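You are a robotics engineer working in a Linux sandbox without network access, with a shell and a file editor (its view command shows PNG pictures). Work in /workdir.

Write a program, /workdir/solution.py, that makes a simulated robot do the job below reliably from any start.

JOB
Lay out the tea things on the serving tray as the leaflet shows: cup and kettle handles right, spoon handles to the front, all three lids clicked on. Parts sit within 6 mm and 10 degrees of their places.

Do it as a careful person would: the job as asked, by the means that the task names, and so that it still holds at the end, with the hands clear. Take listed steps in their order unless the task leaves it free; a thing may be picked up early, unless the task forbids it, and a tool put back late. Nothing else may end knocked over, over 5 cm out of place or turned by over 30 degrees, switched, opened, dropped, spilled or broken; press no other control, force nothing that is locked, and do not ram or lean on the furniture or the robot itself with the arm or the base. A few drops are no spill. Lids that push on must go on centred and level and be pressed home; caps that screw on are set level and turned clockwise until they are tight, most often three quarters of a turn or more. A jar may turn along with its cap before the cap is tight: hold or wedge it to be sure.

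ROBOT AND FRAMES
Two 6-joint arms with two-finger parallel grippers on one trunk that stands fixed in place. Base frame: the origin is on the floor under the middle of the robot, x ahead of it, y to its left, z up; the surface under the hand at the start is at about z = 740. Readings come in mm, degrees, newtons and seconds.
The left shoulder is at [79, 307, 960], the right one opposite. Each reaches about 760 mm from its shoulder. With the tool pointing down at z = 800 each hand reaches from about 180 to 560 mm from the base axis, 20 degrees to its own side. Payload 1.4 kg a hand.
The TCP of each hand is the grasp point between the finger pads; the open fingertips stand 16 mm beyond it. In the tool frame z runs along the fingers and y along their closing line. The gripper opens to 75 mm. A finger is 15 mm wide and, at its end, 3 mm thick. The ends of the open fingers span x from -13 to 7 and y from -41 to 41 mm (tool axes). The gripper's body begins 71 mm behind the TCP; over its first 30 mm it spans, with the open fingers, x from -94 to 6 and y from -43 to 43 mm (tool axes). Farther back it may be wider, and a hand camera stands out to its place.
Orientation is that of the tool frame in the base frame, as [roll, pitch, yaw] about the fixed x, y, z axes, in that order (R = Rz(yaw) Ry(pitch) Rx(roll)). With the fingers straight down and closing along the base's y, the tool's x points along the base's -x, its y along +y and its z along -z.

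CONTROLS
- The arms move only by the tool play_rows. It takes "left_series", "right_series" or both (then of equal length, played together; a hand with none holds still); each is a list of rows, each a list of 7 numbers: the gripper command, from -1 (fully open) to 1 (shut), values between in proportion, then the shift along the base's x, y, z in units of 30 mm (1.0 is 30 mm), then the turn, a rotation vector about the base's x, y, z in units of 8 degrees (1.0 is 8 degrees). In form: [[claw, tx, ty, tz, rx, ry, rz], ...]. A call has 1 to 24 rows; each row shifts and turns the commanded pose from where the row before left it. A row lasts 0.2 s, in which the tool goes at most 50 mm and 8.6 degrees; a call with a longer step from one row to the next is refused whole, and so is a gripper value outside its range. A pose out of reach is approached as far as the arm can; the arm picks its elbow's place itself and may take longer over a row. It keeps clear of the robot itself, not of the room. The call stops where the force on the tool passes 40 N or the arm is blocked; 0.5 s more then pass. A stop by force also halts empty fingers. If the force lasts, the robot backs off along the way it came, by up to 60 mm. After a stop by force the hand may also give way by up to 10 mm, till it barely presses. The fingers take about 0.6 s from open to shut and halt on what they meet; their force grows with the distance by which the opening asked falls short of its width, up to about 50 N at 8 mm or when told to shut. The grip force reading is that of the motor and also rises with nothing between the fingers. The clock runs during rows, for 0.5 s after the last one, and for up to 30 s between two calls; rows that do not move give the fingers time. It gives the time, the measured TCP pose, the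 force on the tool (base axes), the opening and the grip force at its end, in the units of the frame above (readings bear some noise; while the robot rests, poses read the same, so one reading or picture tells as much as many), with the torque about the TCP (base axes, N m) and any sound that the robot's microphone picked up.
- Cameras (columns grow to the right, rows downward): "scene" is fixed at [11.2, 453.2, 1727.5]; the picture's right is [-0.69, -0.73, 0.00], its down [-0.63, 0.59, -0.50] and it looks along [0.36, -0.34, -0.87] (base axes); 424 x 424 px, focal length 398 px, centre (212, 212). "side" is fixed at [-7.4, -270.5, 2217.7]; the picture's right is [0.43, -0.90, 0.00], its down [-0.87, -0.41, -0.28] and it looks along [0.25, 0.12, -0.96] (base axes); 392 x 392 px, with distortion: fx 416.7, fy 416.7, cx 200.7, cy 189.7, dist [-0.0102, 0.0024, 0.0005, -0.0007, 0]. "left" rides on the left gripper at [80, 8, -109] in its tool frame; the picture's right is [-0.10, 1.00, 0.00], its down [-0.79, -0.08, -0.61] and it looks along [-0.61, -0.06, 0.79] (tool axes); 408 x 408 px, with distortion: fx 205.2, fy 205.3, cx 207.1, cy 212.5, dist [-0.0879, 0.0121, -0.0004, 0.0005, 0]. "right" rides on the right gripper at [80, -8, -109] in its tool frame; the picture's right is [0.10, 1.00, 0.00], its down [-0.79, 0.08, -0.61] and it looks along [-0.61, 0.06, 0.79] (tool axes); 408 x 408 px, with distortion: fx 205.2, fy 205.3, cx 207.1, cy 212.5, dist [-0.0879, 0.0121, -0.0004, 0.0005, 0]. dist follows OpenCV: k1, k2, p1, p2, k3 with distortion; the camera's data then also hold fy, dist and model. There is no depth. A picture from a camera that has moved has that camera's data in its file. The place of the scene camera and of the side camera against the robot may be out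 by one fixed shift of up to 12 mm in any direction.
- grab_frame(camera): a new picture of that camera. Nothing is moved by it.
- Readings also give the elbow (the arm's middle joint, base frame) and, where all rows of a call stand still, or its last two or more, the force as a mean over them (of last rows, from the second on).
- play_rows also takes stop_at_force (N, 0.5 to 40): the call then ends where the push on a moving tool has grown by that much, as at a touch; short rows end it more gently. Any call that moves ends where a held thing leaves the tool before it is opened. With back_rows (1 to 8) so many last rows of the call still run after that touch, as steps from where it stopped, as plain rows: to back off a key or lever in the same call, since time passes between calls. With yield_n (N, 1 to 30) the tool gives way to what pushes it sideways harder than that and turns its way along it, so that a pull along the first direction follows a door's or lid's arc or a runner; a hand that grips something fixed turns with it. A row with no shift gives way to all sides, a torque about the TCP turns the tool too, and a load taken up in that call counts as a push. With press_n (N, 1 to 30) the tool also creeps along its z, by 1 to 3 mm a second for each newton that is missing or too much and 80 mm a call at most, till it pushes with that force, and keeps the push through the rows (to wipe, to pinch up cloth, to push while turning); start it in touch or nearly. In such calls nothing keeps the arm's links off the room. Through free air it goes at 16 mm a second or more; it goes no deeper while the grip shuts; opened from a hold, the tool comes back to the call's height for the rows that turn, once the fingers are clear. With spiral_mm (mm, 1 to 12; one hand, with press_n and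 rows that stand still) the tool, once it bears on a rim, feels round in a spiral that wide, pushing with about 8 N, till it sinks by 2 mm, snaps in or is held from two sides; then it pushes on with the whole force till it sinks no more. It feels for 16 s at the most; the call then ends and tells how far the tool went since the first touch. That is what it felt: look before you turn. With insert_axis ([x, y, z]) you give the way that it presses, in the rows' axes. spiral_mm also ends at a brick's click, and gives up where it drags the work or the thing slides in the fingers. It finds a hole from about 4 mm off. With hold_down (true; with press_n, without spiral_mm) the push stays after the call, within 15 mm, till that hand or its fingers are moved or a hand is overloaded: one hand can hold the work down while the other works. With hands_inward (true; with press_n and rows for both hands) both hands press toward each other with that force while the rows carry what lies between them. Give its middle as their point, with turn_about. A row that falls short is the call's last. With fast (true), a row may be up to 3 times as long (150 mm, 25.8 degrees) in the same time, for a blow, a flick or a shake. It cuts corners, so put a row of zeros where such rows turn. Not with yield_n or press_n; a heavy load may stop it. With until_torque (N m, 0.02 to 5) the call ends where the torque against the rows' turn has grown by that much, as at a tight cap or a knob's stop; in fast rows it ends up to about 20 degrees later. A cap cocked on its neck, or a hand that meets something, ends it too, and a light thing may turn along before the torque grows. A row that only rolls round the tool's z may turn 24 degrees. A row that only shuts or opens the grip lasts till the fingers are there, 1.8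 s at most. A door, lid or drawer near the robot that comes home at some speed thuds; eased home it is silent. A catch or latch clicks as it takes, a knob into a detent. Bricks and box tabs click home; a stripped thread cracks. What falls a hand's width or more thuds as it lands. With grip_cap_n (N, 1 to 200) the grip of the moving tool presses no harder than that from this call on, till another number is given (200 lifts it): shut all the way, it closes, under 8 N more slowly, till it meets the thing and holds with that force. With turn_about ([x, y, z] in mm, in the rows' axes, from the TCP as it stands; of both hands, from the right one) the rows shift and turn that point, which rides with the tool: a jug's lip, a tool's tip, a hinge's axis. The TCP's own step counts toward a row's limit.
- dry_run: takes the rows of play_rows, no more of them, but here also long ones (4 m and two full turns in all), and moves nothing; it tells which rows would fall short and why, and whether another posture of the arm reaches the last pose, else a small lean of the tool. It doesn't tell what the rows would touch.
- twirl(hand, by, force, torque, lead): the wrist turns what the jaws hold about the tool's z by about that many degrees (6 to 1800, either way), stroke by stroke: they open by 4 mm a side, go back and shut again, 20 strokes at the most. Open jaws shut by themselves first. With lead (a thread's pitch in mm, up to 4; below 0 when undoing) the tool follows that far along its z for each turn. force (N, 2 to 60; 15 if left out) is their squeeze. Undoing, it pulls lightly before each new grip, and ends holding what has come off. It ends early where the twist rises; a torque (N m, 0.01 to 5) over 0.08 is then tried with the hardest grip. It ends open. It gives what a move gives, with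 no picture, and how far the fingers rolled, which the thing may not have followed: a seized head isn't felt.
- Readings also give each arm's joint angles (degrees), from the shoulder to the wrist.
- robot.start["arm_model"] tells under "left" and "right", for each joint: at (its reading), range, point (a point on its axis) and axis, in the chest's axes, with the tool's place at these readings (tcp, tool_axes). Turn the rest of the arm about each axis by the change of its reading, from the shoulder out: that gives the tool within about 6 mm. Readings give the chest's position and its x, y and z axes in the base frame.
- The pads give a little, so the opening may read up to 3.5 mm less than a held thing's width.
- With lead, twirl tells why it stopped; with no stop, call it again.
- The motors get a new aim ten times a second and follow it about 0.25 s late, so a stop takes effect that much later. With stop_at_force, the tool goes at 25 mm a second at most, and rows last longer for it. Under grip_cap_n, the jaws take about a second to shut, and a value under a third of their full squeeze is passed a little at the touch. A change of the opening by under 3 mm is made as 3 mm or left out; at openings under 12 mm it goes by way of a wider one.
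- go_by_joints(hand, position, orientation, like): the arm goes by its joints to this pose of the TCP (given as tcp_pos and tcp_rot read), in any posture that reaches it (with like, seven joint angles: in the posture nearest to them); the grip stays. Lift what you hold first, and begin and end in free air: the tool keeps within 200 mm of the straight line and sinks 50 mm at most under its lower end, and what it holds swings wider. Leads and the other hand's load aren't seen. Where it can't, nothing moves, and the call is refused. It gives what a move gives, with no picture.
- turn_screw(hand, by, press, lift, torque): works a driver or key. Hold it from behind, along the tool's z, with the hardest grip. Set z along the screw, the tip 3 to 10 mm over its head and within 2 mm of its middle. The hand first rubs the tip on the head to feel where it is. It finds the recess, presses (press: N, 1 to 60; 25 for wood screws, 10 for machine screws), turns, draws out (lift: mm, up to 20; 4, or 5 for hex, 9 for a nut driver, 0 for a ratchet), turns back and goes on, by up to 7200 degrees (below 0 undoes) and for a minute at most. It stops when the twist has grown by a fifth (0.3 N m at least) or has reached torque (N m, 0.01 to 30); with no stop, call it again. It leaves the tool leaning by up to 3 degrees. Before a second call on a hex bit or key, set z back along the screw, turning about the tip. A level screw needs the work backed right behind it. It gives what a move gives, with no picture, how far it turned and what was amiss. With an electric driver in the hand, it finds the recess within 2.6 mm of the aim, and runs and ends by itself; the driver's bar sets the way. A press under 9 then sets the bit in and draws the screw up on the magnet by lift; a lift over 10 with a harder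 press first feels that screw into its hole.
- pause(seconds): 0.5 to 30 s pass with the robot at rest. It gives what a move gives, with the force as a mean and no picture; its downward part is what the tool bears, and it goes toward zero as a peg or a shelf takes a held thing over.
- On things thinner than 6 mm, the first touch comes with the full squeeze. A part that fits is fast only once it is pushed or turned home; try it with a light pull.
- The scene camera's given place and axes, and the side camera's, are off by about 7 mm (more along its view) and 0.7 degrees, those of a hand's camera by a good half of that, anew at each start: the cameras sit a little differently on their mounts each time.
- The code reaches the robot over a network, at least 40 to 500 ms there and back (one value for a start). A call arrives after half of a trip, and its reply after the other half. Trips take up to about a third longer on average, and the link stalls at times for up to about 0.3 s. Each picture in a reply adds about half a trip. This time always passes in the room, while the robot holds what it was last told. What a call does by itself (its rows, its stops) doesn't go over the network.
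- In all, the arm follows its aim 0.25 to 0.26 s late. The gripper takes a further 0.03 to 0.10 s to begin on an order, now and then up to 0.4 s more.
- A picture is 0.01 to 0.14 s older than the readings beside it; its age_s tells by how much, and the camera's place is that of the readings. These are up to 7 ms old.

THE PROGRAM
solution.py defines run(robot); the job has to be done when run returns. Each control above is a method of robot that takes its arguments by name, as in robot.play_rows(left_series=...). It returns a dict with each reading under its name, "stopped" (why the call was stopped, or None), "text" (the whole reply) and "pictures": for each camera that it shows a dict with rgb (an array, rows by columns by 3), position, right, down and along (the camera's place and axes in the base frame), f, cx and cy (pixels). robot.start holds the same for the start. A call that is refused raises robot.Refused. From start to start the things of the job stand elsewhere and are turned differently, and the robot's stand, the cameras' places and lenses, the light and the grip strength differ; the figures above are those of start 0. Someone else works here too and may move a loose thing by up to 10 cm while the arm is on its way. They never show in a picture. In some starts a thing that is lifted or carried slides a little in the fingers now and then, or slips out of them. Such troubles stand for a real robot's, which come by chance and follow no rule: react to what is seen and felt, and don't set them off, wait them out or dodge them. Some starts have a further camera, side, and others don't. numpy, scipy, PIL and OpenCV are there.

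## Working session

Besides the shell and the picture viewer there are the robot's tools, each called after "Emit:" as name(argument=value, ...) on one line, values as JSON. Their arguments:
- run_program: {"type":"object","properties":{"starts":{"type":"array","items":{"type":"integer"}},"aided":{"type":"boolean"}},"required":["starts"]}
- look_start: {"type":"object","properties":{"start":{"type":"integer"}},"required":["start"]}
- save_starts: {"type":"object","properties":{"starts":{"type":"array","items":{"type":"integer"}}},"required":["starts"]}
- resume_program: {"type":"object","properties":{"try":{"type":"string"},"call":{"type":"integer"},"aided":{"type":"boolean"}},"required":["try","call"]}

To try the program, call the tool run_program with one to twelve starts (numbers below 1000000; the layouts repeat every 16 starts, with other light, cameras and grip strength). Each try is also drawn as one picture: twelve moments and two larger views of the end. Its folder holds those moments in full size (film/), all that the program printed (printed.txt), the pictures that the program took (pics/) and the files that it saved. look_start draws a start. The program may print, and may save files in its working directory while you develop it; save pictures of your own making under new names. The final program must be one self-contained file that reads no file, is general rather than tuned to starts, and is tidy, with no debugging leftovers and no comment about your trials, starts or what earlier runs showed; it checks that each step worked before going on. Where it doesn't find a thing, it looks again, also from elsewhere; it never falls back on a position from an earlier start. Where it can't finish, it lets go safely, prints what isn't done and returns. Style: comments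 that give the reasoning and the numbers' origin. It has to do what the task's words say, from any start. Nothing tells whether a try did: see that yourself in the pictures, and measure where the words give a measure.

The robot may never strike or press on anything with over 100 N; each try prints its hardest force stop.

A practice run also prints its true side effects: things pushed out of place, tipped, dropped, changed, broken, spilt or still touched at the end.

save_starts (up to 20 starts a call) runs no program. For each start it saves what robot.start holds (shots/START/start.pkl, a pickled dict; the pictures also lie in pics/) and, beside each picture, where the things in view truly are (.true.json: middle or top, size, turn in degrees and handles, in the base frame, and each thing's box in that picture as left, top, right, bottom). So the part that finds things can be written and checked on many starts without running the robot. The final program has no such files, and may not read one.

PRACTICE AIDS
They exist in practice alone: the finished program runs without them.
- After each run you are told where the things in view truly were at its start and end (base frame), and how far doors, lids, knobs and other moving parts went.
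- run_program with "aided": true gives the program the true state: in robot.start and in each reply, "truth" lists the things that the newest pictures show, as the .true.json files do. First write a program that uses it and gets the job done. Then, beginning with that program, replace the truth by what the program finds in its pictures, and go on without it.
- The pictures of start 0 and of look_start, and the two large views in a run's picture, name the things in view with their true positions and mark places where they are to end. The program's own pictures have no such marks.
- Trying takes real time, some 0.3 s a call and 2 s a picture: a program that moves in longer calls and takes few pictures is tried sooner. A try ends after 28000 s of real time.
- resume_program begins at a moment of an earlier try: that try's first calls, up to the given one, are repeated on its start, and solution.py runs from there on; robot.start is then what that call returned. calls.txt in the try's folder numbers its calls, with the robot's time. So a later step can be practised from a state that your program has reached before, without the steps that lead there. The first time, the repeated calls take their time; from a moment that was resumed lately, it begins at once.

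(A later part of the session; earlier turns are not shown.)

```bash
cd /workdir && cat src/p1_kin.py src/p2_arm.py
```

```text
import itertools
from contextlib import suppress

import cv2
import numpy as np
from scipy import fft
from scipy.spatial.transform import Rotation

cv2.setNumThreads(1)

# ----------------------------------------------------------------------------------------------
# Poses: 4 x 4 matrices in mm, angles in degrees. Most helpers also take stacks of them.
# ----------------------------------------------------------------------------------------------


def turn(axis, deg):
    """Rotation about the x (0), y (1) or z (2) axis."""
    a = np.radians(np.asarray(deg, float))
    T = np.zeros(a.shape + (4, 4))
    i, j = (axis + 1) % 3, (axis + 2) % 3
    T[..., axis, axis] = T[..., 3, 3] = 1
    T[..., i, i] = T[..., j, j] = np.cos(a)
    T[..., j, i] = np.sin(a)
    T[..., i, j] = -T[..., j, i]
    return T


def shift(x=0.0, y=0.0, z=0.0):
    T = np.eye(4)
    T[:3, 3] = x, y, z
    return T


def stood(x, y, z, yaw):
    """Pose of something that stands upright at x, y, z."""
    return shift(x, y, z) @ turn(2, yaw)


def nudge(v):
    """Pose made of a shift v[:3] and a rotation vector v[3:]."""
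    T = shift(*v[:3])
    T[:3, :3] = cv2.Rodrigues(np.radians(np.asarray(v[3:], float)))[0]
    return T


def about(point, T):
    """The motion T, but turning about the point."""
    return shift(*point) @ T @ shift(*-np.asarray(point))


def upright(T):
    return stood(*T[:3, 3], yaw_of(T))


def inv(T):
    out = np.zeros_like(T)
    out[..., :3, :3] = np.swapaxes(T[..., :3, :3], -1, -2)
    out[..., :3, 3] = -np.einsum("...ji,...j->...i", T[..., :3, :3], T[..., :3, 3])
    out[..., 3, 3] = 1
    return out


def apply(T, points):
    return np.asarray(points, float) @ np.swapaxes(T[..., :3, :3], -1, -2) + (
        T[..., None, :3, 3] if T.ndim > 2 else T[:3, 3])


def between(A, B):
    """Shift and rotation vector, in the outer frame's axes, that lead from pose A to pose B."""
    R = B[:3, :3] @ A[:3, :3].T
    return np.r_[B[:3, 3] - A[:3, 3], Rotation.from_matrix(R).as_rotvec(degrees=True)]


def yaw_of(T):
    return np.degrees(np.arctan2(T[..., 1, 0] - T[..., 0, 1], T[..., 0, 0] + T[..., 1, 1]))


def tilt_of(T):
    return np.degrees(np.arccos(np.clip(T[..., 2, 2], -1, 1)))


def wrap(deg, period=360.0):
    return (deg + period / 2) % period - period / 2


def norm(v):
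    return np.linalg.norm(v, axis=-1)


def unit(v):
    return v / np.maximum(norm(v)[..., None], 1e-9)


# ----------------------------------------------------------------------------------------------
# Kinematics. Lengths and ranges are those of robot.start["arm_model"], less its idle third joint.
# Angles are kept in the right arm's sense; the left arm counts three of its joints the other way.
# ----------------------------------------------------------------------------------------------

HANDS = ("right", "left")
BASE = {"left": np.array([60.0, 300.0, 960.0]), "right": np.array([60.0, -300.0, 960.0])}
SENSE = {"left": np.array([-1, 1, 1, 1, -1, -1]), "right": np.ones(6)}
STRAIGHT = np.array([0, 0, 90, 90, 90, 0])   # readings with the upper arm upright, the tool down
# The elbow is straight at -76 degrees. Within 10 of that, friction alone reads as a 40 N blow.
Q_MIN = np.array([-148, -88, -66, -178, -88, -118])
Q_MAX = np.array([148, 118, 85, -2, 88, 118])
SHOULDER, UPPER_ARM, FOREARM, WRIST = 20.0, 264.0, (245.0, 60.0), 74.0
DOWN = np.diag([-1.0, 1.0, -1.0, 1.0])       # the tool with its fingers straight down
FLANGE = shift(-44.0, 0, -166.3) @ DOWN      # the TCP, from where the last two axes cross


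def links(hand, q):
    """Frames of the six joints and of the TCP."""
    q = np.asarray(q, float)
    steps = ((shift(*BASE[hand]), 2, 1), (shift(SHOULDER), 1, 1), (shift(z=UPPER_ARM), 1, 1),
             (shift(FOREARM[0], 0, FOREARM[1]), 1, 1), (shift(z=-WRIST), 0, -1), (np.eye(4), 2, -1))
    frames, T = [], np.eye(4)
    for j, (offset, axis, sign) in enumerate(steps):
        T = T @ offset @ turn(axis, sign * q[..., j])
        frames.append(T)
    return frames + [T @ FLANGE]


def forward(hand, q):
    return links(hand, q)[-1]


def inverse(hand, T):
    """Joint angles, elbow up, for TCP poses; NaN where the arm is too short."""
    W = T @ inv(FLANGE)
    w = W[..., :3, 3] - BASE[hand]
    swing = np.degrees(np.arctan2(w[..., 1], w[..., 0]))
    L = turn(2, -swing) @ W
    pitch = np.degrees(np.arctan2(L[..., 0, 2], L[..., 2, 2]))
    side = np.degrees(np.arcsin(np.clip(L[..., 1, 2], -1, 1)))
    roll = -yaw_of(turn(0, side) @ turn(1, -pitch) @ L)
    out = np.hypot(w[..., 0], w[..., 1]) - SHOULDER + WRIST * np.sin(np.radians(pitch))
    up = w[..., 2] + WRIST * np.cos(np.radians(pitch))
    fore = np.hypot(*FOREARM)
    c = (out ** 2 + up ** 2 - UPPER_ARM ** 2 - fore ** 2) / (2 * UPPER_ARM * fore)
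    bend = np.arccos(np.where(abs(c) < 1, c, np.nan))
    lean = np.degrees(np.arctan2(out, up)
                      - np.arctan2(fore * np.sin(bend), UPPER_ARM + fore * np.cos(bend)))
    elbow = np.degrees(bend - np.arctan2(FOREARM[0], FOREARM[1]))
    return np.stack([swing, lean, elbow, pitch - lean - elbow, side, roll], -1)


def leeway(q):
    """Degrees left to the nearest joint limit (negative where there is no solution).

    Those of a stretching elbow count less, as they give hardly any more reach."""
    return np.nan_to_num(np.minimum((q - Q_MIN) / (1, 1, 1.5, 1, 1, 1), Q_MAX - q).min(-1), nan=-99.0)


def jacobian(hand, q):
    """Shift (mm) and turn (degrees) of the TCP for one degree of each joint."""
    F = links(hand, q)
    axes = np.array([F[0][:3, 2], F[1][:3, 1], F[2][:3, 1], F[3][:3, 1], -F[4][:3, 0],
                     -F[5][:3, 2]])
    arms = F[6][:3, 3] - np.array([f[:3, 3] for f in F[:6]])
    return np.c_[np.radians(np.cross(axes, arms)), axes].T


def tool(heading=0.0, tilt=0.0, roll=0.0):
    """The tool leaning by tilt so that its fingers point toward heading."""
    return turn(2, heading) @ turn(1, -np.asarray(tilt)) @ turn(2, roll) @ DOWN


# ----------------------------------------------------------------------------------------------
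# Pictures
# ----------------------------------------------------------------------------------------------


# Brightness and two colour differences; these count for more, as shadows leave them alone.
OPPONENT = np.array([[1 / 3, 1 / 3, 1 / 3], [1.1, -1.1, 0], [0.45, 0.45, -0.9]], np.float32).T


def hand_solids(gap):
    """The two fingers, the body, the wrist, its motor, the camera and its rod, in the tool frame.

    Each is a stack of rectangles. The task's figures are filled in from pictures that one hand
    took of the other."""
    def stack(*levels):
        return np.array([[(x0, y0, z), (x1, y0, z), (x1, y1, z), (x0, y1, z)]
                         for z, x0, x1, y0, y1 in levels], float)

    def block(z, x, half):
        return stack(*[(level, *x, -half, half) for level in z])

    finger = stack((16, -11.5, 5.5, 0, 3), (0, -24, 6, 0, 7), (-20, -44, 6, 0, 13),
                   (-40, -68, 6, 0, 19), (-54, -94, 6, 0, 23), (-64, -94, 6, 0, 25)) + (0, gap / 2, 0)
    return [finger, finger * (1, -1, 1), block((-64, -89), (-94, 6), 43),
            block((-89, -195), (-72, -16), 28), block((-89, -115), (-94, -70), 16),
            stack((-107, 88, 90, -21, 21), (-122, 72, 103, -21, 21), (-137, 85, 87, -21, 21)),
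            block((-119, -129), (-15, 72), 10)]


# The board that the arms are mounted on stands out over the table's edge (measured in pictures).
BOARD_FRONT, BOARD_END, BOARD_TOP = 162.0, 435.0, 858.0


def hand_corners(gap):
    return np.concatenate(hand_solids(gap)).reshape(-1, 3)


def off_robot(points):
    """How far points are from that board, or from under it, and from the shoulders on it."""
    x, y, z = points[..., 0], abs(points[..., 1]), points[..., 2]
    beyond = np.stack([x - BOARD_FRONT, y - BOARD_END, z - BOARD_TOP], -1)
    board = norm(beyond.clip(0)) + beyond.max(-1).clip(None, 0)
    return np.minimum(board, np.maximum(np.hypot(x - 60, y - 300) - 60, z - 1060))


class View:
    """A picture, with the pose of the camera that took it (x right, y down, z along)."""

    def __init__(self, picture, pose, gap=None):
        self.rgb = np.asarray(picture["rgb"], np.float32)
        self.lab = cv2.GaussianBlur(self.rgb, (0, 0), 0.5) @ OPPONENT
        self.pose, self.gap = pose, gap
        self.focal = np.array([picture["f"], picture.get("fy", picture["f"])])
        self.centre = np.array([picture["cx"], picture["cy"]]) - 0.5   # as pixel indices
        self.dist = np.asarray(picture.get("dist", np.zeros(5)), float)

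    @property
    def eye(self):
        return self.pose[:3, 3]

    def project(self, points):
        """Pixel columns and rows of points; those behind the camera land far off the picture."""
        p = (points - self.eye) @ self.pose[:3, :3]
        depth = np.maximum(p[..., 2], 1.0)
        x, y = np.clip(p[..., 0] / depth, -3, 3), np.clip(p[..., 1] / depth, -3, 3)
        k1, k2, p1, p2, k3 = self.dist
        r2 = x * x + y * y
        gain = 1 + r2 * (k1 + r2 * (k2 + r2 * k3))
        return np.stack([x * gain + 2 * p1 * x * y + p2 * (r2 + 2 * x * x),
                         y * gain + p1 * (r2 + 2 * y * y) + 2 * p2 * x * y],
                        -1) * self.focal + self.centre

    def mask_hand(self, tcp):
        """Note how far each pixel is from the camera's own gripper and from the picture's border."""
        clear = np.pad(np.ones(np.array(self.rgb.shape[:2]) - 2, np.uint8), 1)
        for solid in hand_solids(self.gap)[:3]:
            uv = self.project(apply(tcp, solid.reshape(-1, 3))).astype(np.float32)
            cv2.fillConvexPoly(clear, np.round(cv2.convexHull(uv)).astype(np.int32), 0)
        clear[int(self.project(apply(tcp, (0, 0, -68)))[1]):] = 0
        self.room = cv2.distanceTransform(clear, cv2.DIST_L2, 3)

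    def free(self, uv):
        return sample(self.room, uv)


def sample(image, uv, outside=0.0):
    """The image's values at the pixel places uv (any shape), interpolated."""
    flat = np.asarray(uv, np.float32).reshape(-1, 2)
    count = len(flat)
    padded = np.zeros((-(-max(count, 1) // 1024) * 1024, 2), np.float32)
    padded[:count] = flat
    got = cv2.remap(image, padded.reshape(-1, 1024, 2), None, cv2.INTER_LINEAR,
                    borderValue=(outside,) * 4)
    return got.reshape((-1,) + image.shape[2:])[:count].reshape(uv.shape[:-1] + image.shape[2:])


def robust_fit(residual, x, scale, spread, rounds=4):
    """Gauss-Newton under a Cauchy loss, x held near zero by the given spreads.

    Gives the solution and its information matrix."""
    x = np.array(x, float)
    prior = np.diag(1 / np.square(spread))
    for _ in range(rounds):
        r = residual(x)
        J = np.stack([(residual(x + 0.01 * e) - r) / 0.01 for e in np.eye(len(x))], 1)
        w = 1 / (scale ** 2 + r ** 2)
        info = (J.T * w) @ J + prior
        x -= np.linalg.solve(info, (J.T * w) @ r + prior @ x)
    return x, info


# ----------------------------------------------------------------------------------------------
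# The arms: true poses from the readings, and moves that allow for the soft, sticky joints
# ----------------------------------------------------------------------------------------------

# A joint that slides one way (+1 or -1) under a torque (N m) trails its command by so many degrees:
# way * (a + b * |torque|) + c * torque + d. Each row has a, b, c, d for one joint, from stepping it;
# the spreads are how much these differ from arm to arm.
TRAIL = np.array([[0.27, 0, 0, 0], [0.2, 0.13, 0, -0.15], [0.1, 0.15, 0, 0], [0.65, 0.1, -1.0, 0],
                  [0.5, 2.5, -0.5, 0], [0.55, 0, 0, 0]])
TRAIL_SPREAD = np.array([[0.1, 0, 0, 0.05], [0.2, 0.03, 0.04, 0.3], [0.2, 0.04, 0.06, 0.2],
                         [0.2, 0.2, 0.5, 0.2], [0.15, 0.8, 0.8, 0.1], [0.15, 0.8, 0.8, 0.1]])
STICK = np.array([0.43, 1.43, 0.98, 0.68, 0.78, 0.73])   # about the most that friction holds, degrees
STIFF = np.radians([80e3, 80e3, 80e3, 20e3, 10e3, 10e3])   # N mm per degree, from pressing on the table
# What the readings miss, from pictures of the tray in many postures: a link yields under its own
# weight (degrees per N m), and stays behind its motor by a share of the trail.
SAG = np.array([0.0, 0.06, 0.0, 0.55, 0.3, 0.0])
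LASH = np.array([0.45, 0.04, 0.01, 0.03, 0.15, 0.11])
# The rest differs at each start and is calibrated: six joint offsets, the camera's shift and turn
# on its mount, and the shift and tilt of the arm's foot. These are the spreads they show.
ERROR_SPREAD = np.array([0.8, 0.3, 0.3, 1.8, 1.8, 1.9, 2.5, 2, 2, 0.3, 0.4, 0.8, 6, 4, 2, 0.4, 0.9])
OPEN = 75.0


def mount_of(hand):
    """The hand camera in the tool frame, as the task gives it."""
    s = 1 if hand == "left" else -1
    along, right = unit(np.array([-0.6092, -0.0597 * s, 0.7908])), np.array([-0.0975 * s, 0.9952, 0])
    down = unit(np.cross(along, right))
    T = shift(80.0, 7.9 * s, -109.7)
    T[:3, :3] = np.c_[np.cross(down, along), down, along]
    return T


def weight_torques(F, load=0.0):
    """Rough torque (N m) at each joint of the links' weight (in kg below) and of a load (N)."""
    at = [f[..., :3, 3] for f in F]
    hand = at[6] - 35 * F[6][..., :3, 0] - 90 * F[6][..., :3, 2]
    loads = ((0, at[0]), (1.2, (at[1] + at[2]) / 2), (0.85, (at[2] + at[3]) / 2),
             (0.45, (at[3] + at[4]) / 2), (0.35, at[4]), (0.6, hand), (load / 9.81, at[6]))
    axes = (F[0][..., :3, 2], F[1][..., :3, 1], F[2][..., :3, 1], F[3][..., :3, 1],
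            -F[4][..., :3, 0], -F[5][..., :3, 2])
    torques = []
    for j, axis in enumerate(axes):
        lever = sum(mass * (middle - at[j]) for mass, middle in loads[j:]) * 9.81e-3
        torques.append(axis[..., 1] * lever[..., 0] - axis[..., 0] * lever[..., 1])
    return np.stack(torques, -1)


class Friction:
    """Learns one joint's trail (a Gaussian process). Cases are rows of angle, way, torque and load."""

    def __init__(self, joint):
        self.mean, self.spread = TRAIL[joint], TRAIL_SPREAD[joint]
        self.cases = np.zeros((0, 4))
        self.misses = self.doubts = self.weights = np.zeros(0)

    @staticmethod
    def terms(cases):
        _, way, torque, _ = cases.T
        return np.c_[way, way * abs(torque), torque, np.ones(len(cases))]

    def likeness(self, cases):
        """The gears add a ripple: about 0.17 degrees that last for 8, and 0.12 that last for 0.4."""
        apart = cases[:, None] - self.cases
        ripple = sum(size ** 2 * np.exp(-(apart[..., 0] / length) ** 2 / 2)
                     for size, length in ((0.17, 8), (0.12, 0.4)))
        same_load = apart[..., 3] == 0
        return (self.terms(cases) * self.spread ** 2 @ self.terms(self.cases).T
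                + same_load * ((apart[..., 1] == 0) * ripple + (0.12 * cases[:, 3:]) ** 2))

    def learn(self, case, trail, doubt):
        self.cases, self.doubts = np.vstack([self.cases, case])[-90:], np.r_[self.doubts, doubt][-90:]
        self.misses = np.r_[self.misses, trail - self.terms(self.cases[-1:]) @ self.mean][-90:]
        # The older a case, the less it tells of the present posture.
        noise = self.doubts ** 2 + 0.2 ** 2 * (1 - 0.8 ** np.arange(len(self.misses))[::-1])
        self.weights = np.linalg.solve(self.likeness(self.cases) + np.diag(noise), self.misses)

    def trail(self, cases):
        return self.terms(cases) @ self.mean + self.likeness(cases) @ self.weights


class Blocked(Exception):
    """A move ended early, or didn't have its effect."""


class InOwnWay(Blocked):
    """A move wasn't begun, as the robot would have met itself."""


class Arm:
    def __init__(self, robot, hand):
        self.robot, self.hand = robot, hand
        self.errors = np.zeros(len(ERROR_SPREAD))
        self.claw = -1.0
        self.load = 0.0                  # weight in the hand, N
        self.way = np.zeros(6)           # the direction in which each joint last moved
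        self.frictions = [Friction(joint) for joint in range(6)]
        self.q = None
        self.snapped = False
        self.troubles = []               # postures in which something has gone wrong
        self.read(robot.start)
        self.aim = self.q.copy()         # the commanded joint angles
        self.aim_known = False

    def read(self, reply):
        h = self.hand
        q = (np.delete(reply[h + "_joint angles"], 2) - STRAIGHT) * SENSE[h]
        if self.q is not None:
            self.way = np.where(abs(q - self.q) > 0.15, np.sign(q - self.q), self.way)
        self.q = q
        self.reading = shift(*reply[h + "_tcp_pos"])
        self.reading[:3, :3] = Rotation.from_euler("xyz", reply[h + "_tcp_rot"], True).as_matrix()
        self.gap = reply[h + "_finger_gap"]
        self.force = np.array(reply.get(h + "_mean force", reply[h + "_contact_force"]))
        self.snapped |= "snap" in (reply.get("heard") or "")
        self.reply = reply

    # -- where the hand truly is

    def true(self, q, trail=0.0, errors=None):
        """The TCP's true pose at the read joint angles q."""
        e = self.errors if errors is None else errors
        q = q + e[:6] + SAG * weight_torques(links(self.hand, q)) - LASH * trail
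        foot = BASE[self.hand]
        return shift(*foot) @ nudge([*e[12:17], 0]) @ shift(*-foot) @ forward(self.hand, q)

    def solve(self, T):
        """The readings at which the TCP truly is at T."""
        e, foot = self.errors, BASE[self.hand]
        q = inverse(self.hand, shift(*foot) @ inv(nudge([*e[12:17], 0])) @ shift(*-foot) @ T)
        return q - e[:6] - SAG * weight_torques(links(self.hand, q))

    def mount(self, errors=None):
        e = self.errors if errors is None else errors
        T = mount_of(self.hand)
        T[:3, 3] += e[6:9]
        T[:3, :3] = nudge([0, 0, 0, *e[9:12]])[:3, :3] @ T[:3, :3]
        return T

    def state(self, reading=None):
        """What true_from needs to know of this moment."""
        trail = np.clip(self.aim - self.q, -STICK, STICK)
        return self.q, trail, self.reading if reading is None else reading

    def true_from(self, state, errors=None):
        # The joint readings are rounded, so they only supply the correction to the read pose.
        q, trail, reading = state
        return self.true(q, trail, errors) @ inv(forward(self.hand, q)) @ reading

    @property
    def pose(self):
        return self.true_from(self.state())

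    @property
    def stretched(self):
        """Within 30 degrees of a straight elbow, the joints no longer keep to their own commands."""
        return bool(self.q[2] < -46)

    def look(self):
        picture = self.robot.grab_frame(camera=self.hand)["pictures"][self.hand]
        told = shift(*picture["position"])
        told[:3, :3] = Rotation.from_matrix(
            np.c_[picture["right"], picture["down"], picture["along"]]).as_matrix()
        state = self.state(told @ inv(mount_of(self.hand)))
        view = View(picture, self.true_from(state) @ self.mount(), self.gap)
        view.state, view.tcp, view.arm = state, self.true_from(state), self
        view.mask_hand(view.tcp)
        return view

    # -- moving

    def sync(self):
        """Make the commanded pose known again: go_by_joints sets it outright, where the arm is."""
        if not self.aim_known:
            aim = np.clip(self.commands(self.q, 0)[0], Q_MIN + 1, Q_MAX - 1)
            T = forward(self.hand, aim)
            try:
                self.read(self.robot.go_by_joints(
                    hand=self.hand, position=T[:3, 3].tolist(),
                    orientation=Rotation.from_matrix(T[:3, :3]).as_euler("xyz", True).tolist()))
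                self.aim, self.aim_known = aim, True
            except self.robot.Refused:
                pass

    def give(self, q, push=(0.0, 0.0, 0.0)):
        """How far the command has to lead the joints to bear the load and to push (N) as well."""
        return jacobian(self.hand, q)[:3].T @ np.add(push, (0, 0, self.load)) * np.degrees(1) / STIFF

    def cases(self, q, way):
        q = np.reshape(q, (-1, 6))
        F = links(self.hand, q)
        return np.stack(np.broadcast_arrays(q, way, weight_torques(F, self.load), self.load), -1)

    def commands(self, q, way):
        """The commands that bring the joints to the angles q as they slide the given ways.

        One that is to stay put (way 0) keeps most of its present trail, a little inside its slack."""
        def lead(cases):
            return [self.give(row) for row in cases[..., 0]] + np.stack(
                [friction.trail(cases[:, j]) for j, friction in enumerate(self.frictions)], 1)
        now = np.clip(self.aim - self.q - lead(self.cases(self.q, 0)), -0.6 * STICK, 0.6 * STICK)
        return q + lead(self.cases(q, way)) + 0.7 * now * np.equal(way, 0)

    def learn(self, way, beyond=0.0, doubt=0.05):
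        """Note the trail of the joints that have just slid; those that stuck need more (beyond)."""
        trail = self.aim - self.q - self.give(self.q) + way * beyond
        for j in np.flatnonzero(way):
            self.frictions[j].learn(self.cases(self.q, way)[0, j], trail[j], doubt)

    def play(self, aims, rest=0, claw=None, pushing=False, **options):
        """Lead the command through the joint angles aims, one row each, then rest some rows."""
        if not np.isfinite(aims).all():
            raise Blocked("out of reach")
        steps = [self.aim]
        for aim in np.clip(np.reshape(aims, (-1, 6)), Q_MIN + 0.3, Q_MAX - 0.3):
            off = between(forward(self.hand, steps[-1]), forward(self.hand, aim))
            count = int(max(norm(off[:3]) / 130, norm(off[3:]) / 22)) + 1
            steps += list(np.linspace(steps[-1], aim, count + 1)[1:])
        steps += [steps[-1]] * rest
        self.claw = self.claw if claw is None else max(claw, -1.0)
        for first in range(0, len(steps) - 1, 24):
            some = np.array(steps[first:first + 25])
            poses = forward(self.hand, some)
            rows = np.array([[self.claw, *between(a, b) / (30, 30, 30, 8, 8, 8)]
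                             for a, b in zip(poses, poses[1:])])
            if norm(rows[:, 1:4]).max() > 1.6 or norm(rows[:, 4:]).max() > 1.05:
                options = dict(options, fast=True)
            series = {self.hand + "_series": rows.tolist()}
            # Near itself the robot cuts a command short without a word, so it is asked first.
            close = off_robot(apply(poses, hand_corners(OPEN))).min() < 12
            if close and "would meet" in self.robot.dry_run(**series)["text"]:
                raise InOwnWay
            try:
                reply = self.robot.play_rows(**series, **options)
            except self.robot.Refused as refusal:
                raise Blocked(str(refusal)) from refusal
            self.read(reply)
            self.aim = some[-1]
            # Friction alone leaves a joint 3 degrees behind, and the tool 20 mm.
            free = self.aim - self.give(self.q)
            short = abs(free - self.q)[:3].max() > 6 and norm(
                between(forward(self.hand, free), self.reading)[:3]) > 25
            if reply["stopped"] or short and not pushing:
                self.aim, self.aim_known = self.commands(self.q, self.way)[0], False
                raise Blocked(reply["stopped"] or "the arm fell short")

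    def follow(self, *legs, speed=45.0, rest=2, claw=None, touch=False):
        """Move through legs of joint angles at speed mm a row, easing off at the end of each.

        A move that may end in touch with something tells nothing about the joints."""
        self.sync()
        path, start = [], self.q
        for leg in legs:
            corners = np.vstack([start, leg])
            if not np.isfinite(corners).all():
                raise Blocked("out of reach")
            fine = np.vstack([start] + [np.linspace(a, b, int(abs(b - a).max() / 5) + 2)[1:]
                                        for a, b in zip(corners, corners[1:])])
            places = forward(self.hand, fine)[:, :3, 3]
            # A degree of any joint is timed like 5 mm.
            length = np.r_[0, np.cumsum(np.maximum(norm(np.diff(places, axis=0)),
                                                   5 * abs(np.diff(fine, axis=0)).max(1)) + 1e-6)]
            if length[-1] < 0.3:
                continue
            count = int(np.ceil(length[-1] / speed)) + 1
            pace = np.minimum(1, np.minimum(np.arange(count) + 1, (count - np.arange(count)) / 1.3) / 2)
            marks = np.cumsum(pace) / pace.sum() * length[-1]
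            path += list(np.stack([np.interp(marks, length, fine[:, j]) for j in range(6)], 1))
            start = fine[-1]
        if not path:
            return self.play([], max(rest, 1), claw)
        # A joint is led only once it has 0.15 degrees to go; till then it is left inside its slack.
        ways, held, way, last, run = [], [], np.zeros(6), self.q, np.zeros(6)
        for q in path:
            step = np.where((abs(q - last) > 0.15) | ((q - last) * way > 0), q - last, 0)
            run = np.where(step * run < 0, step, run + step)
            way, last = np.where(step != 0, np.sign(step), way), last + step
            ways.append(way)
            held.append(last)
        self.play(self.commands(held, ways), rest, claw)
        self.way = np.where(way != 0, way, self.way)
        if touch:
            return
        # More lag than friction explains means that the robot has altered the command.
        self.aim_known &= abs(self.aim - self.give(self.q) - self.q).max() < 5
        if self.aim_known and not self.stretched:
            # After a quick move, momentum has carried the joints some way into their slack.
            self.learn(way * (abs(run) > 0.7), speed / 400, speed / 200)

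    def settle(self, T, within=0.8, point=(0, 0, 12), height=0.4, tries=6, touch=False):
        """Creep until a point of the tool is within so many mm of where the true pose T has it.

        A joint sticks and then slips by some 0.15 degrees, so only those are moved that gain more
        than they scatter. A millimetre of height counts as height, a degree as 0.5 mm. A stretched
        arm scatters more, by half of each step of its elbow: it gets more tries, and ever more leave."""
        self.sync()
        weights, extra, stretched = np.array([1, 1, height, 0.5, 0.5, 0.5]), np.zeros(6), self.stretched
        for attempt in range(tries * (1 + stretched)):
            off = weights * between(self.pose @ shift(*point), T @ shift(*point))
            if norm(off) < within + 0.25 * attempt * stretched:
                return
            J = jacobian(self.hand, self.q)
            J[:3] += np.radians(np.cross(J[3:].T, T[:3, :3] @ point)).T
            J, options = weights[:, None] * J, []
            doubt = np.square(norm(J.T) * (0, 0, 0.5 * stretched, 0, 0, 0))
            for chosen in np.array(list(itertools.product((0, 1), repeat=6)))[1:]:
                A = J * chosen
                step = np.linalg.solve(A.T @ A + np.diag(0.02 + doubt), A.T @ off)
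                scatter = np.square(np.where(step * self.way > 0, 0.13, 0.2) * A).sum() + doubt @ step ** 2
                options.append((np.square(off - J @ step).sum() + scatter, step))
            step, before = min(options, key=lambda option: option[0])[1], self.q
            self.play(self.commands(self.q + step, np.sign(step)) + extra * np.sign(step), rest=1)
            stuck = ((self.q - before) * np.sign(step) < 0.05) & (step != 0)
            if touch or stretched:
                extra += 0.3 * stuck
            else:
                self.learn(np.sign(step), 0.12 * stuck)

    def unload(self):
        """Take away the lead that bears the load's weight."""
        aim, self.load = self.aim - self.give(self.q), 0.0
        self.play(aim, 1)

    def press(self):
        """Push a lid straight down, ever harder, till it is heard to snap; then ease off."""
        start, lead = self.aim, self.give(self.q, (0, 0, -1)) - self.give(self.q)
        # The robot takes itself for blocked when it is 110 mm short of its command.
        for force in np.minimum((8, 13, 18), 90 / norm(jacobian(self.hand, self.q)[:3] @ lead)):
            if not self.snapped:
                self.play(np.linspace(self.aim, start + force * lead, 4)[1:], 1, pushing=True)
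        self.play(np.linspace(self.aim, start, 4)[1:], 1, pushing=True)
        return self.snapped

    def grip(self, opening, rest=3, **options):
        self.play([], rest, 1 - 2 * opening / OPEN, **options)
```

```bash
cd /workdir && cat src/p3_tray.py src/p4_mesh.py src/p7_plan.py; cat ed.py; awk 'length>110' src/*.py | wc -l; awk 'length>120' src/*.py | wc -l
```

```text
# ----------------------------------------------------------------------------------------------
# The tray. Its frame has x to the right and y to the back, as in the leaflet's plan, and z = 0 on
# the table. The raised gold outlines, measured in close-ups, serve as a calibration target.
# ----------------------------------------------------------------------------------------------

TABLE = 740.0
TRAY_FLOOR, RIB_MIDDLE, RIB_TOP = 6.0, 10.8, 11.5
RINGS = {"stand": (-158.3, 86.2, 46.4), "kettle": (130.9, 71.2, 64.8),
         "left saucer": (-147.5, -77.0, 37.5), "right saucer": (18.4, -77.0, 37.5),
         "coaster": (162.0, -98.7, 38.3)}                                 # x, y, radius
FRAMES = {"tea": (-64.8, 86.3, 30.2, 44.3), "sugar": (13.2, 86.3, 30.2, 44.3),
          "left spoon": (-64.8, -77.4, 15.7, 64.3), "right spoon": (100.4, -77.4, 15.7, 64.3),
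          "sweet": (162.2, -26.5, 25.4, 13.3)}                            # x, y, half sizes


def rib_distance(xy):
    """Signed distance to the nearest outline's middle line, positive outside."""
    rings, frames = np.array(list(RINGS.values())), np.array(list(FRAMES.values()))
    xy = xy[..., None, :2]
    d = np.concatenate([norm(xy - rings[:, :2]) - rings[:, 2],
                        (abs(xy - frames[:, :2]) - frames[:, 2:]).max(-1)], -1)
    return np.take_along_axis(d, abs(d).argmin(-1)[..., None], -1)[..., 0]


def grid(half_x, half_y, step, z=0.0):
    x, y = np.meshgrid(np.arange(-half_x, half_x + 1e-6, step),
                       np.arange(-half_y, half_y + 1e-6, step))
    return np.stack([x, y, np.full_like(x, z)], -1)


def gold_points(view, tray, margin):
    """Points on thin gold lines, as they would lie in the plane of the outlines (tray frame)."""
    step = 1.25
    plane = grid(220 + margin, 155 + margin, step, RIB_MIDDLE)
    world = apply(tray, plane.reshape(-1, 3)).reshape(plane.shape)
    rgb = sample(cv2.GaussianBlur(view.rgb, (0, 0), 0.6), view.project(world), np.nan)
    seen = cv2.erode(np.isfinite(rgb[..., 0]).astype(np.uint8), np.ones((7, 7))) > 0
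    seen &= unit(view.eye - world)[..., 2] > 0.4
    rgb = np.nan_to_num(rgb)
    light = cv2.GaussianBlur(np.log(rgb[..., 0] + rgb[..., 1] + 20), (0, 0), 0.8)
    thin = light - cv2.morphologyEx(light, cv2.MORPH_OPEN, np.ones((11, 11), np.uint8))
    yellow = ((rgb[..., 0] + rgb[..., 1]) / 2 - rgb[..., 2]) / (rgb.mean(-1) + 10)
    gold = cv2.GaussianBlur(thin * np.clip(4 * cv2.blur(yellow, (3, 3)), 0, 1), (0, 0), 1.3)
    # A ridge's crest is where the slope across it vanishes.
    gy, gx = np.gradient(gold)
    (gxy, gxx), gyy = np.gradient(gx), np.gradient(gy, axis=0)
    bend = (gxx + gyy) / 2 - np.hypot((gxx - gyy) / 2, gxy)
    angle = np.arctan2(2 * gxy, gxx - gyy) / 2 + np.pi / 2
    across = np.stack([np.cos(angle), np.sin(angle)], -1)
    offset = across * (-(gx * across[..., 0] + gy * across[..., 1])
                       / np.minimum(bend, -1e-9))[..., None]
    crest = seen & (gold > 0.07) & (bend < -0.005) & (abs(offset).max(-1) < 0.55)
    points = plane[crest]
    points[:, :2] += step * offset[crest]
    return points[::2]


def match_outlines(points, reach, swing):
    """The shift and turn of the tray, out of a coarse search, that puts its outlines on points."""
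    step, best = 4.0, (-1.0, None)
    pattern = np.exp(-(rib_distance(grid(220, 156, step)) / 6) ** 2).astype(np.float32)
    pattern -= pattern.mean()
    half = np.array([220, 156]) + step * round(reach / step)
    for yaw in np.arange(-swing, swing + 1, 3.0):
        x, y = apply(turn(2, -yaw), points)[:, :2].T
        counts = np.histogram2d(y, x, [np.arange(-h - step / 2, h + step, step)
                                       for h in half[::-1]])[0]
        _, score, _, at = cv2.minMaxLoc(cv2.matchTemplate(
            np.minimum(counts, 2).astype(np.float32), pattern, cv2.TM_CCORR))
        if score > best[0]:
            best = score, turn(2, yaw) @ shift(*(step * np.array(at) - half + (220, 156)))
    return best[1]


def camera_from_tray(view, tray, reach=40, swing=6):
    """The camera's pose in the tray's frame as the outlines show it, with its covariance.

    None where too little of them is found."""
    points = gold_points(view, tray, reach)
    if len(points) < 100:
        return None
    found = tray @ match_outlines(points, reach, swing)
    camera = inv(found) @ view.pose
    rays = apply(inv(view.pose) @ tray, points) @ camera[:3, :3].T

    def misses(x):
        eye, ray = camera[:3, 3] + x[:3], rays @ nudge(x)[:3, :3].T
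        hit = ray * ((RIB_MIDDLE - eye[2]) / ray[:, 2:])
        return rib_distance(eye + hit) * view.focal[0] / norm(hit)

    x = np.zeros(6)
    for scale in (5.0, 2.5, 1.2, 0.5):
        x, info = robust_fit(misses, x, scale, (15, 15, 15, 4, 4, 4), 5)
    good = abs(misses(x)) < 1.0
    if good.sum() < 100 or good.mean() < 0.5:
        return None
    camera[:3, :3] = nudge(x)[:3, :3] @ camera[:3, :3]
    camera[:3, 3] += x[:3]
    # Neighbouring points share their errors, and the joints have some play of their own.
    return camera, 6 * np.linalg.inv(info) + np.diag(np.square([0.3, 0.3, 0.3, 0.05, 0.05, 0.05]))


def calibrate(sightings, tray):
    """Fit the arms' errors and the tray's pose to sightings: (arm, state, camera, covariance)."""
    arms = list(dict.fromkeys(s[0] for s in sightings))
    size = len(ERROR_SPREAD)
    batches = [[np.array(column) for column in zip(*(s[1] for s in sightings if s[0] is arm))]
               for arm in arms]
    ordered = [s for arm in arms for s in sightings if s[0] is arm]
    seen = np.array([s[2] for s in ordered])
    weights = np.array([np.linalg.cholesky(np.linalg.inv(s[3])).T for s in ordered])

    def misses(x):
        model = inv(tray @ stood(x[0], x[1], 0, x[2])) @ np.concatenate([
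            arm.true_from(batch, e) @ arm.mount(e)
            for arm, batch, e in zip(arms, batches, x[3:].reshape(-1, size))])
        turns = Rotation.from_matrix(seen[:, :3, :3] @ model[:, :3, :3].transpose(0, 2, 1))
        off = np.c_[seen[:, :3, 3] - model[:, :3, 3], turns.as_rotvec(degrees=True)]
        return np.einsum("nij,nj->ni", weights, off).ravel()

    x = np.concatenate([np.zeros(3)] + [arm.errors for arm in arms])
    spread = np.concatenate([(200, 200, 30)] + [ERROR_SPREAD] * len(arms))
    for scale in (30.0, 2.0):
        x, _ = robust_fit(lambda x: misses(x) * 2, x, scale, spread, 3)
    for arm, e in zip(arms, x[3:].reshape(-1, size)):
        arm.errors = e
    return tray @ stood(x[0], x[1], 0, x[2]), np.median(abs(misses(x)))


# ----------------------------------------------------------------------------------------------
# Shapes: coloured quads, lofted between rings of points
# ----------------------------------------------------------------------------------------------


def loft(rings, colours):
    """Quads between successive closed rings, their colours, and the edges with their two quads."""
    rings = np.asarray(rings, float)
    after = np.roll(rings, -1, 1)
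    quads = np.stack([rings[:-1], after[:-1], after[1:], rings[1:]], 2)
    index = np.arange(quads[..., 0, 0].size).reshape(quads.shape[:2])
    ends = np.r_[np.stack([rings[1:-1], after[1:-1]], 2), np.stack([rings[:-1], rings[1:]], 2)]
    sides = np.r_[np.stack([index[:-1], index[1:]], 2), np.stack([np.roll(index, 1, 1), index], 2)]
    colours = np.broadcast_to(np.asarray(colours, float), (len(index), 3))
    return (quads.reshape(-1, 4, 3), np.repeat(colours, index.shape[1], 0), ends.reshape(-1, 2, 3),
            sides.reshape(-1, 2))


def profiled(ring, profile, place):
    """Loft ring(size) along a profile of (size, z) corners, from the foot out, up and in.

    A colour in the profile holds from there on."""
    corners, colours = [], []
    for item in profile:
        if len(item) == 3:
            colour = item
        else:
            corners.append(np.c_[ring(item[0]), np.full(len(ring(0)), item[1])])
            colours.append(colour)
    caps = [np.broadcast_to(c.mean(0), c.shape) for c in (corners[0], corners[-1])]
    return loft(apply(place, [caps[0], *corners, caps[1]]), colours + [colour])


def circle(sides):
    """A polygon whose mean radius is one."""
    a = np.linspace(0, 2 * np.pi, sides, endpoint=False)
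    return np.c_[np.cos(a), np.sin(a)] * (1 + (np.pi / sides) ** 2 / 3)


def lathe(*profile, place=np.eye(4), sides=28):
    return profiled(lambda r: r * circle(sides), profile, place)


def slab(half_x, half_y, corner, *profile, place=np.eye(4)):
    """A rounded rectangle, lofted along a profile of (outset, z)."""
    arc = np.radians((0, 30, 60, 90) if corner else (45,))
    signs = np.repeat([(1, 1), (-1, 1), (-1, -1), (1, -1)], len(arc), 0)
    a = np.concatenate([arc + k * np.pi / 2 for k in range(4)])
    out = np.c_[np.cos(a), np.sin(a)] if corner else signs
    return profiled(lambda d: signs * (half_x - corner, half_y - corner) + out * (corner + d),
                    profile, place)


def box(colour, x, y, z):
    return slab((x[1] - x[0]) / 2, (y[1] - y[0]) / 2, 0, colour, (0, z[0]), (0, z[1]),
                place=shift(np.mean(x), np.mean(y)))


def tube(colour, radius, *path):
    """A round bar along (x, z) corners in the plane y = 0."""
    path = np.insert(np.asarray(path, float), 1, 0, 1)
    side = np.cross((0, 1, 0), unit(np.gradient(path, axis=0)))
    a = np.linspace(0, 2 * np.pi, 10, endpoint=False)[:, None]
    rings = path[:, None] + radius * (np.cos(a) * side[:, None] + np.sin(a) * (0, 1, 0))
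    return loft([rings[0] * 0 + path[0], *rings, rings[0] * 0 + path[-1]], colour)


class Shape:
    def __init__(self, *pieces, step=3.5):
        quads, colours, ends, sides = zip(*pieces)
        firsts = np.cumsum([0] + [len(q) for q in quads])
        sides = np.concatenate([s + first for s, first in zip(sides, firsts)])
        self.quads, ends = np.concatenate(quads), np.concatenate(ends)
        q = self.quads
        self.normals = unit(np.cross(q[:, 2] - q[:, 0], q[:, 3] - q[:, 1]))
        # The room is lit from above: in the pictures an upright face is about 0.7 times as bright.
        self.colours = np.concatenate(colours) * (0.7 + 0.3 * self.normals[:, 2:])
        self.low, self.high = q.min((0, 1)), q.max((0, 1))
        self.middle, self.radius = (self.low + self.high) / 2, norm(self.high - self.low) / 2
        # Points along the edges; those at a crease or a change of colour show from any side.
        along = np.r_[0, np.cumsum(norm(ends[:, 1] - ends[:, 0]))]
        at = np.interp(np.arange(step / 2, along[-1], step), along, np.arange(len(along)))
        self.edge, self.share = at.astype(int), at[:, None] % 1
        start, end = ends[self.edge, 0], ends[self.edge, 1]
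        self.ends = ends
        self.points, self.tangents = start + self.share * (end - start), unit(end - start)
        self.sides = sides[self.edge]
        one, two = self.sides.T
        plain = np.concatenate(colours)
        self.marked = ((self.normals[one] * self.normals[two]).sum(1) < 0.6) | (
            norm(plain[one] - plain[two]) > 10)

    def surface(self, step):
        """Points all over the surface, about step apart."""
        points = []
        for a, b, c, d in self.quads:
            u = np.linspace(0, 1, int(max(norm(b - a), norm(c - d)) / step) + 2)[:, None, None]
            v = np.linspace(0, 1, int(max(norm(d - a), norm(c - b)) / step) + 2)[:, None]
            points.append(((a + u * (b - a)) * (1 - v) + (d + u * (c - d)) * v).reshape(-1, 3))
        points = np.concatenate(points)
        return points[np.unique(np.round(points / step), axis=0, return_index=True)[1]]


def cast(eye, rays, bodies):
    """Distance to, and colour of, what the unit rays from eye meet first among (shape, pose)s."""
    depth, colour = np.full(len(rays), np.inf), np.zeros((len(rays), 3))
    for shape, pose in bodies:
        back = inv(pose)
        local, at = rays @ back[:3, :3].T, apply(back, eye)
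        middle = shape.middle - at
        near = np.flatnonzero(middle @ middle - np.maximum(local @ middle, 0) ** 2
                              < shape.radius ** 2)
        if not len(near):
            continue
        height = ((shape.quads[:, 0] - at) * shape.normals).sum(1)
        front = np.flatnonzero(height < 0)
        if not len(front):
            continue
        corners, local = shape.quads[front] - at, local[near].astype(np.float32)
        walls = np.cross(np.roll(corners, -1, 1), corners).astype(np.float32)
        inside = local @ walls[:, 0].T >= -1e-3
        for k in (1, 2, 3):
            inside &= local @ walls[:, k].T >= -1e-3
        ray, quad = np.nonzero(inside)
        quad = front[quad]
        far = height[quad] / np.minimum((local[ray] * shape.normals[quad]).sum(1), -1e-6)
        order = np.argsort(-far)
        order = order[far[order] < depth[near[ray[order]]]]
        depth[near[ray[order]]], colour[near[ray[order]]] = far[order], shape.colours[quad[order]]
    return depth, colour


# ----------------------------------------------------------------------------------------------
# Room to move: everything stands on the table, so a map of heights tells what is in the way
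# ----------------------------------------------------------------------------------------------

MAP_ORIGIN, MAP_CELL, MAP_SIZE = np.array([40.0, -800.0]), 2.0, (470, 820)
MARGINS = np.array([1, 3, 5, 8, 12, 17, 24], np.float32)


def hand_points():
    """Points on the shut gripper, the side that each opens to, and the clearance it needs."""
    points, sides = [], []
    for k, rings in enumerate(hand_solids(0)):
        middles = np.broadcast_to(rings.mean(1, keepdims=True), rings.shape)
        skin = Shape(loft([middles[0], *rings, middles[-1]], BLACK)).surface(8 if k < 2 else 14)
        points.append(np.r_[skin, rings.reshape(-1, 3)])
        sides += [(1, -1)[k] if k < 2 else 0] * len(points[-1])
    points = np.concatenate(points).astype(np.float32)
    return points, np.array(sides, np.float32), np.minimum(0.4 + 0.035 * (16 - points[:, 2]), 4.5)


HAND_POINTS, HAND_SIDES, HAND_NEEDS = hand_points()
# The fifth joint's motor, a drum that stands out from the wrist, in the frame of the fourth link.
MOTOR_POINTS = np.array([(x, *point) for x, radius in ((38, 37), (64, 37), (90, 37), (90, 18))
                         for point in circle(12) * radius - (0, WRIST)])


class Terrain:
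    def __init__(self, things, unknown=None):
        """unknown: a function that marks the cells where nothing has been looked at yet."""
        x, y = (MAP_ORIGIN + MAP_CELL * np.stack(np.indices(MAP_SIZE), -1)).transpose(2, 0, 1)
        height = np.full(MAP_SIZE, TABLE, np.float32)
        if unknown:
            # Nothing is taller than the kettle, but for the leaflet at the back.
            height[unknown(x, y)] = TABLE + 140
            height = np.maximum(height, np.minimum(TABLE + (x - 580) * 1.73, TABLE + 260)).astype(np.float32)
        for thing in things:
            points = apply(thing.pose, thing.kind.skin)
            np.maximum.at(height, self.cells(points), points[:, 2].astype(np.float32))
            if thing.kind.name == "basket":
                # The room's wall runs along the far side of the basket.
                height[y > thing.pose[1, 3] + 150] = 1400
        self.top = height
        # The highest thing within each of the margins.
        self.near = np.stack([cv2.dilate(height, cv2.getStructuringElement(
            cv2.MORPH_ELLIPSE, (2 * int(r / MAP_CELL) + 1,) * 2)) for r in MARGINS], -1)

    @staticmethod
    def cells(points):
        return tuple(np.clip((points[..., k] - MAP_ORIGIN[k]) / MAP_CELL + 0.5, 0, MAP_SIZE[k] - 1)
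                     .astype(np.int32) for k in (0, 1))

    def clearance(self, points):
        """About how far the points are from anything, up to the widest margin."""
        i, j = self.cells(points)
        out = np.full(i.shape, MARGINS[-1])
        close = points[..., 2] - self.near[i, j, -1] < MARGINS[-1]
        above = points[close][:, 2:] - self.near[i[close], j[close]]
        out[close] = np.maximum(above, np.r_[-99, MARGINS[:-1]]).min(1)
        close = points[..., 0] < BOARD_FRONT + MARGINS[-1]
        out[close] = np.minimum(out[close], off_robot(points[close]))
        return out

    def room(self, arm, q, gaps):
        """For each posture: the least clearance beyond what is needed, and the same without the
        fingertips, which have to go close."""
        def hand(T, some=slice(None)):
            return apply(T, HAND_POINTS) + HAND_SIDES[:, None] * (T[:, :3, 1] * half[some])[:, None]

        F, half = links(arm.hand, q), np.broadcast_to(gaps, len(q))[:, None] / 2
        points = hand(arm.true(q))
        slack = self.clearance(points) - HAND_NEEDS
        # The robot also keeps its hand off itself, but goes by its commands.
        close = points[..., 0].min(1) < BOARD_FRONT + 50
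        slack[close] = np.minimum(slack[close], off_robot(hand(F[6][close], close)) - 6)
        # The forearm and wrist, as a chain of balls of 45 mm radius.
        joints = np.stack([F[4], F[3], 0.7 * F[3] + 0.3 * F[2]], 1)[..., :3, 3]
        balls = joints[:, :, None] + [(0, 0, -45), (30, 0, -30), (-30, 0, -30), (0, 30, -30), (0, -30, -30)]
        limb = np.concatenate([balls.reshape(len(q), -1, 3), apply(F[3], MOTOR_POINTS)], 1)
        forearm = np.where(limb[..., 0] > 200, self.clearance(limb), 99).min(1) - 7
        return (np.minimum(slack.min(1), forearm),
                np.minimum(slack[:, HAND_POINTS[:, 2] < -25].min(1), forearm))


def rate(arm, terrain, poses, gaps, entry=0.0, lack=2.5):
    """What speaks against each pose as one to take or leave a thing in; inf if it can't be done.

    The hand comes from above, and for the last entry mm from the side. The fingertips may lack
    so many mm of their clearance, at a cost."""
    shape = poses.shape[:-2]
    poses, gaps = poses.reshape(-1, 4, 4), np.broadcast_to(gaps, shape).ravel()
    cost = np.full(len(poses), np.inf)
    can = np.flatnonzero(leeway(inverse(arm.hand, poses)) > 0)
    q, above = arm.solve(poses[can]), arm.solve(shift(z=45) @ backed(poses[can], entry))
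    keep = (leeway(q) > 4) & (leeway(above) > 3)
    can, q = can[keep], q[keep]
    for first in range(0, len(can), 400):
        some, at = can[first:first + 400], q[first:first + 400]
        tight, wide = terrain.room(arm, at, gaps[some])
        if entry:
            tight, wide = np.minimum((tight, wide), terrain.room(
                arm, np.nan_to_num(arm.solve(backed(poses[some], entry))), gaps[some]))
        cost[some] = np.where((tight > -lack) & (wide > -2.5),
                              5 / (1.5 + wide.clip(0)) - 50 / lack ** 2 * tight.clip(None, 0) + 6 / leeway(at)
                              + (28 / (at[:, 2] - Q_MIN[2])) ** 2 + (at[:, 4] / 70) ** 2, np.inf)
        for bad in arm.troubles:
            cost[some] += 4 * np.exp(-(norm(at - bad) / 25) ** 2)
    return cost.reshape(shape)


def line(arm, start, end, step=20.0):
    """Joint angles that lead the tool straight from one true pose to another."""
    off = between(start, end)
    count = int(max(norm(off[:3]), 4 * norm(off[3:])) / step) + 1
    poses = np.array([nudge(off * k / count) for k in range(1, count + 1)])
    poses[:, :3, :3], poses[:, :3, 3] = poses[:, :3, :3] @ start[:3, :3], poses[:, :3, 3] + start[:3, 3]
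    return arm.solve(poses)


def room_with(arm, terrain, q, gap, carried):
    """The clearance in each posture of the arm and of what it carries (points in the tool's frame)."""
    room = terrain.room(arm, q, gap)[0]
    return room if carried is None else np.minimum(
        room, terrain.clearance(apply(arm.true(q), carried)).min(1) - 4)


def hover(arm, terrain, pose, height, gap, carried=None):
    """The pose raised by height, and moved 18 mm clear of the robot's board if there is room."""
    points = apply(pose, hand_corners(gap) if carried is None else np.r_[hand_corners(gap), carried])
    beside = points[(points[:, 2] < BOARD_TOP) & (abs(points[:, 1]) < BOARD_END + 12)]
    out = min(BOARD_FRONT + 18 - beside[:, 0].min(initial=999), 50)
    poses = np.array([shift(x, 0, height) @ pose for x in np.arange(0, max(out, 0) + 3, 3)])
    q = arm.solve(poses)
    return poses[np.where(leeway(q) > 2, room_with(arm, terrain, np.nan_to_num(q), gap, carried), -99).argmax()]


def route(arm, terrain, goal, gap, carried=None):
    """Legs of joint angles to the true pose goal: straight up, across, and straight down."""
    start, best = arm.pose, (-np.inf, None)
    top = max(start[2, 3], goal[2, 3])
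    if leeway(arm.solve(goal)) < 0:
        raise Blocked("out of reach")
    for height, lean in sorted(itertools.product((0, 20, 45, 75, 110, 150, 200), (0, 7, 15, 26, 38)),
                               key=lambda option: option[0] + 12 * option[1]):
        legs = []
        for end, q in ((start, arm.q), (goal, arm.solve(goal))):
            rise = line(arm, end, shift(z=top + height - end[2, 3]) @ end)
            # As far up as the joints allow; beyond that, leaning back gains height.
            legs.append(np.vstack([q, rise[:np.argmin(np.r_[leeway(rise) > 3, False])]]))
        corners = [legs[0][-1], legs[1][-1]]
        if lean:
            back = lean * np.array([0, -1, 0.2 if lean < 30 else -0.2, 0.8, 0, 0])
            corners[1:1] = [np.clip(q + back, Q_MIN + 8, Q_MAX - 5) for q in corners]
        across = np.vstack([np.linspace(a, b, int(abs(b - a).max() / 2.5) + 2)
                            for a, b in zip(corners, corners[1:])])
        # The arm cuts corners by up to 12 mm when it is well under way.
        places = forward(arm.hand, across)[:, :3, 3]
        under_way = np.minimum(*(norm(places - places[k]) + 3 * abs(across - across[k]).max(1)
                                 for k in (0, -1)))
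        room = room_with(arm, terrain, across, gap, carried)
        slack = (room - np.minimum(0.3 * under_way, 12))[under_way > 8].min(initial=0)
        if slack > best[0]:
            best = slack, [legs[0], across, legs[1][::-1]]
        if slack >= 0:
            break
    if best[0] < -9:
        raise Blocked("no clear way")
    return best[1]


def viewpoints(arm, terrain, target, distances, gap=OPEN):
    """Reachable poses, with room around them, whose camera sees target above the fingertips."""
    heading, tilt, roll, far = np.array(list(itertools.product(
        range(-100, 101, 20), (0, 15, 30, 45), range(-90, 91, 30), distances))).T
    poses = tool(heading, tilt, roll)
    sight = poses[:, :3, :3] @ unit(np.array([-0.28, 0, 0.96]))
    poses[:, :3, 3] = target - sight * far[:, None] - poses[:, :3, :3] @ mount_of(arm.hand)[:3, 3]
    q = arm.solve(poses)
    keep = np.flatnonzero((leeway(q) > 8) & (sight[:, 2] < -0.55))
    if len(keep):
        keep = keep[terrain.room(arm, q[keep], gap)[0] > 15]
    return poses[keep], q[keep], -sight[keep, 2]
def sub(p,*pairs):
    import glob
    p=glob.glob(f'/workdir/src/{p}_*.py')[0] if len(p)==2 else p
    s=open(p).read()
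    for a,b in pairs:
        assert s.count(a)==1,(p,a,s.count(a))
        s=s.replace(a,b)
    open(p,'w').write(s)
def cut(p,a,b,new):
    """replace from the start of a up to the start of b"""
    import glob
    p=glob.glob(f'/workdir/src/{p}_*.py')[0] if len(p)==2 else p
    s=open(p).read();assert s.count(a)==1,(a,s.count(a));i=s.index(a);j=s.index(b,i+1) if b else len(s)
    open(p,'w').write(s[:i]+new+s[j:])
15
0
```

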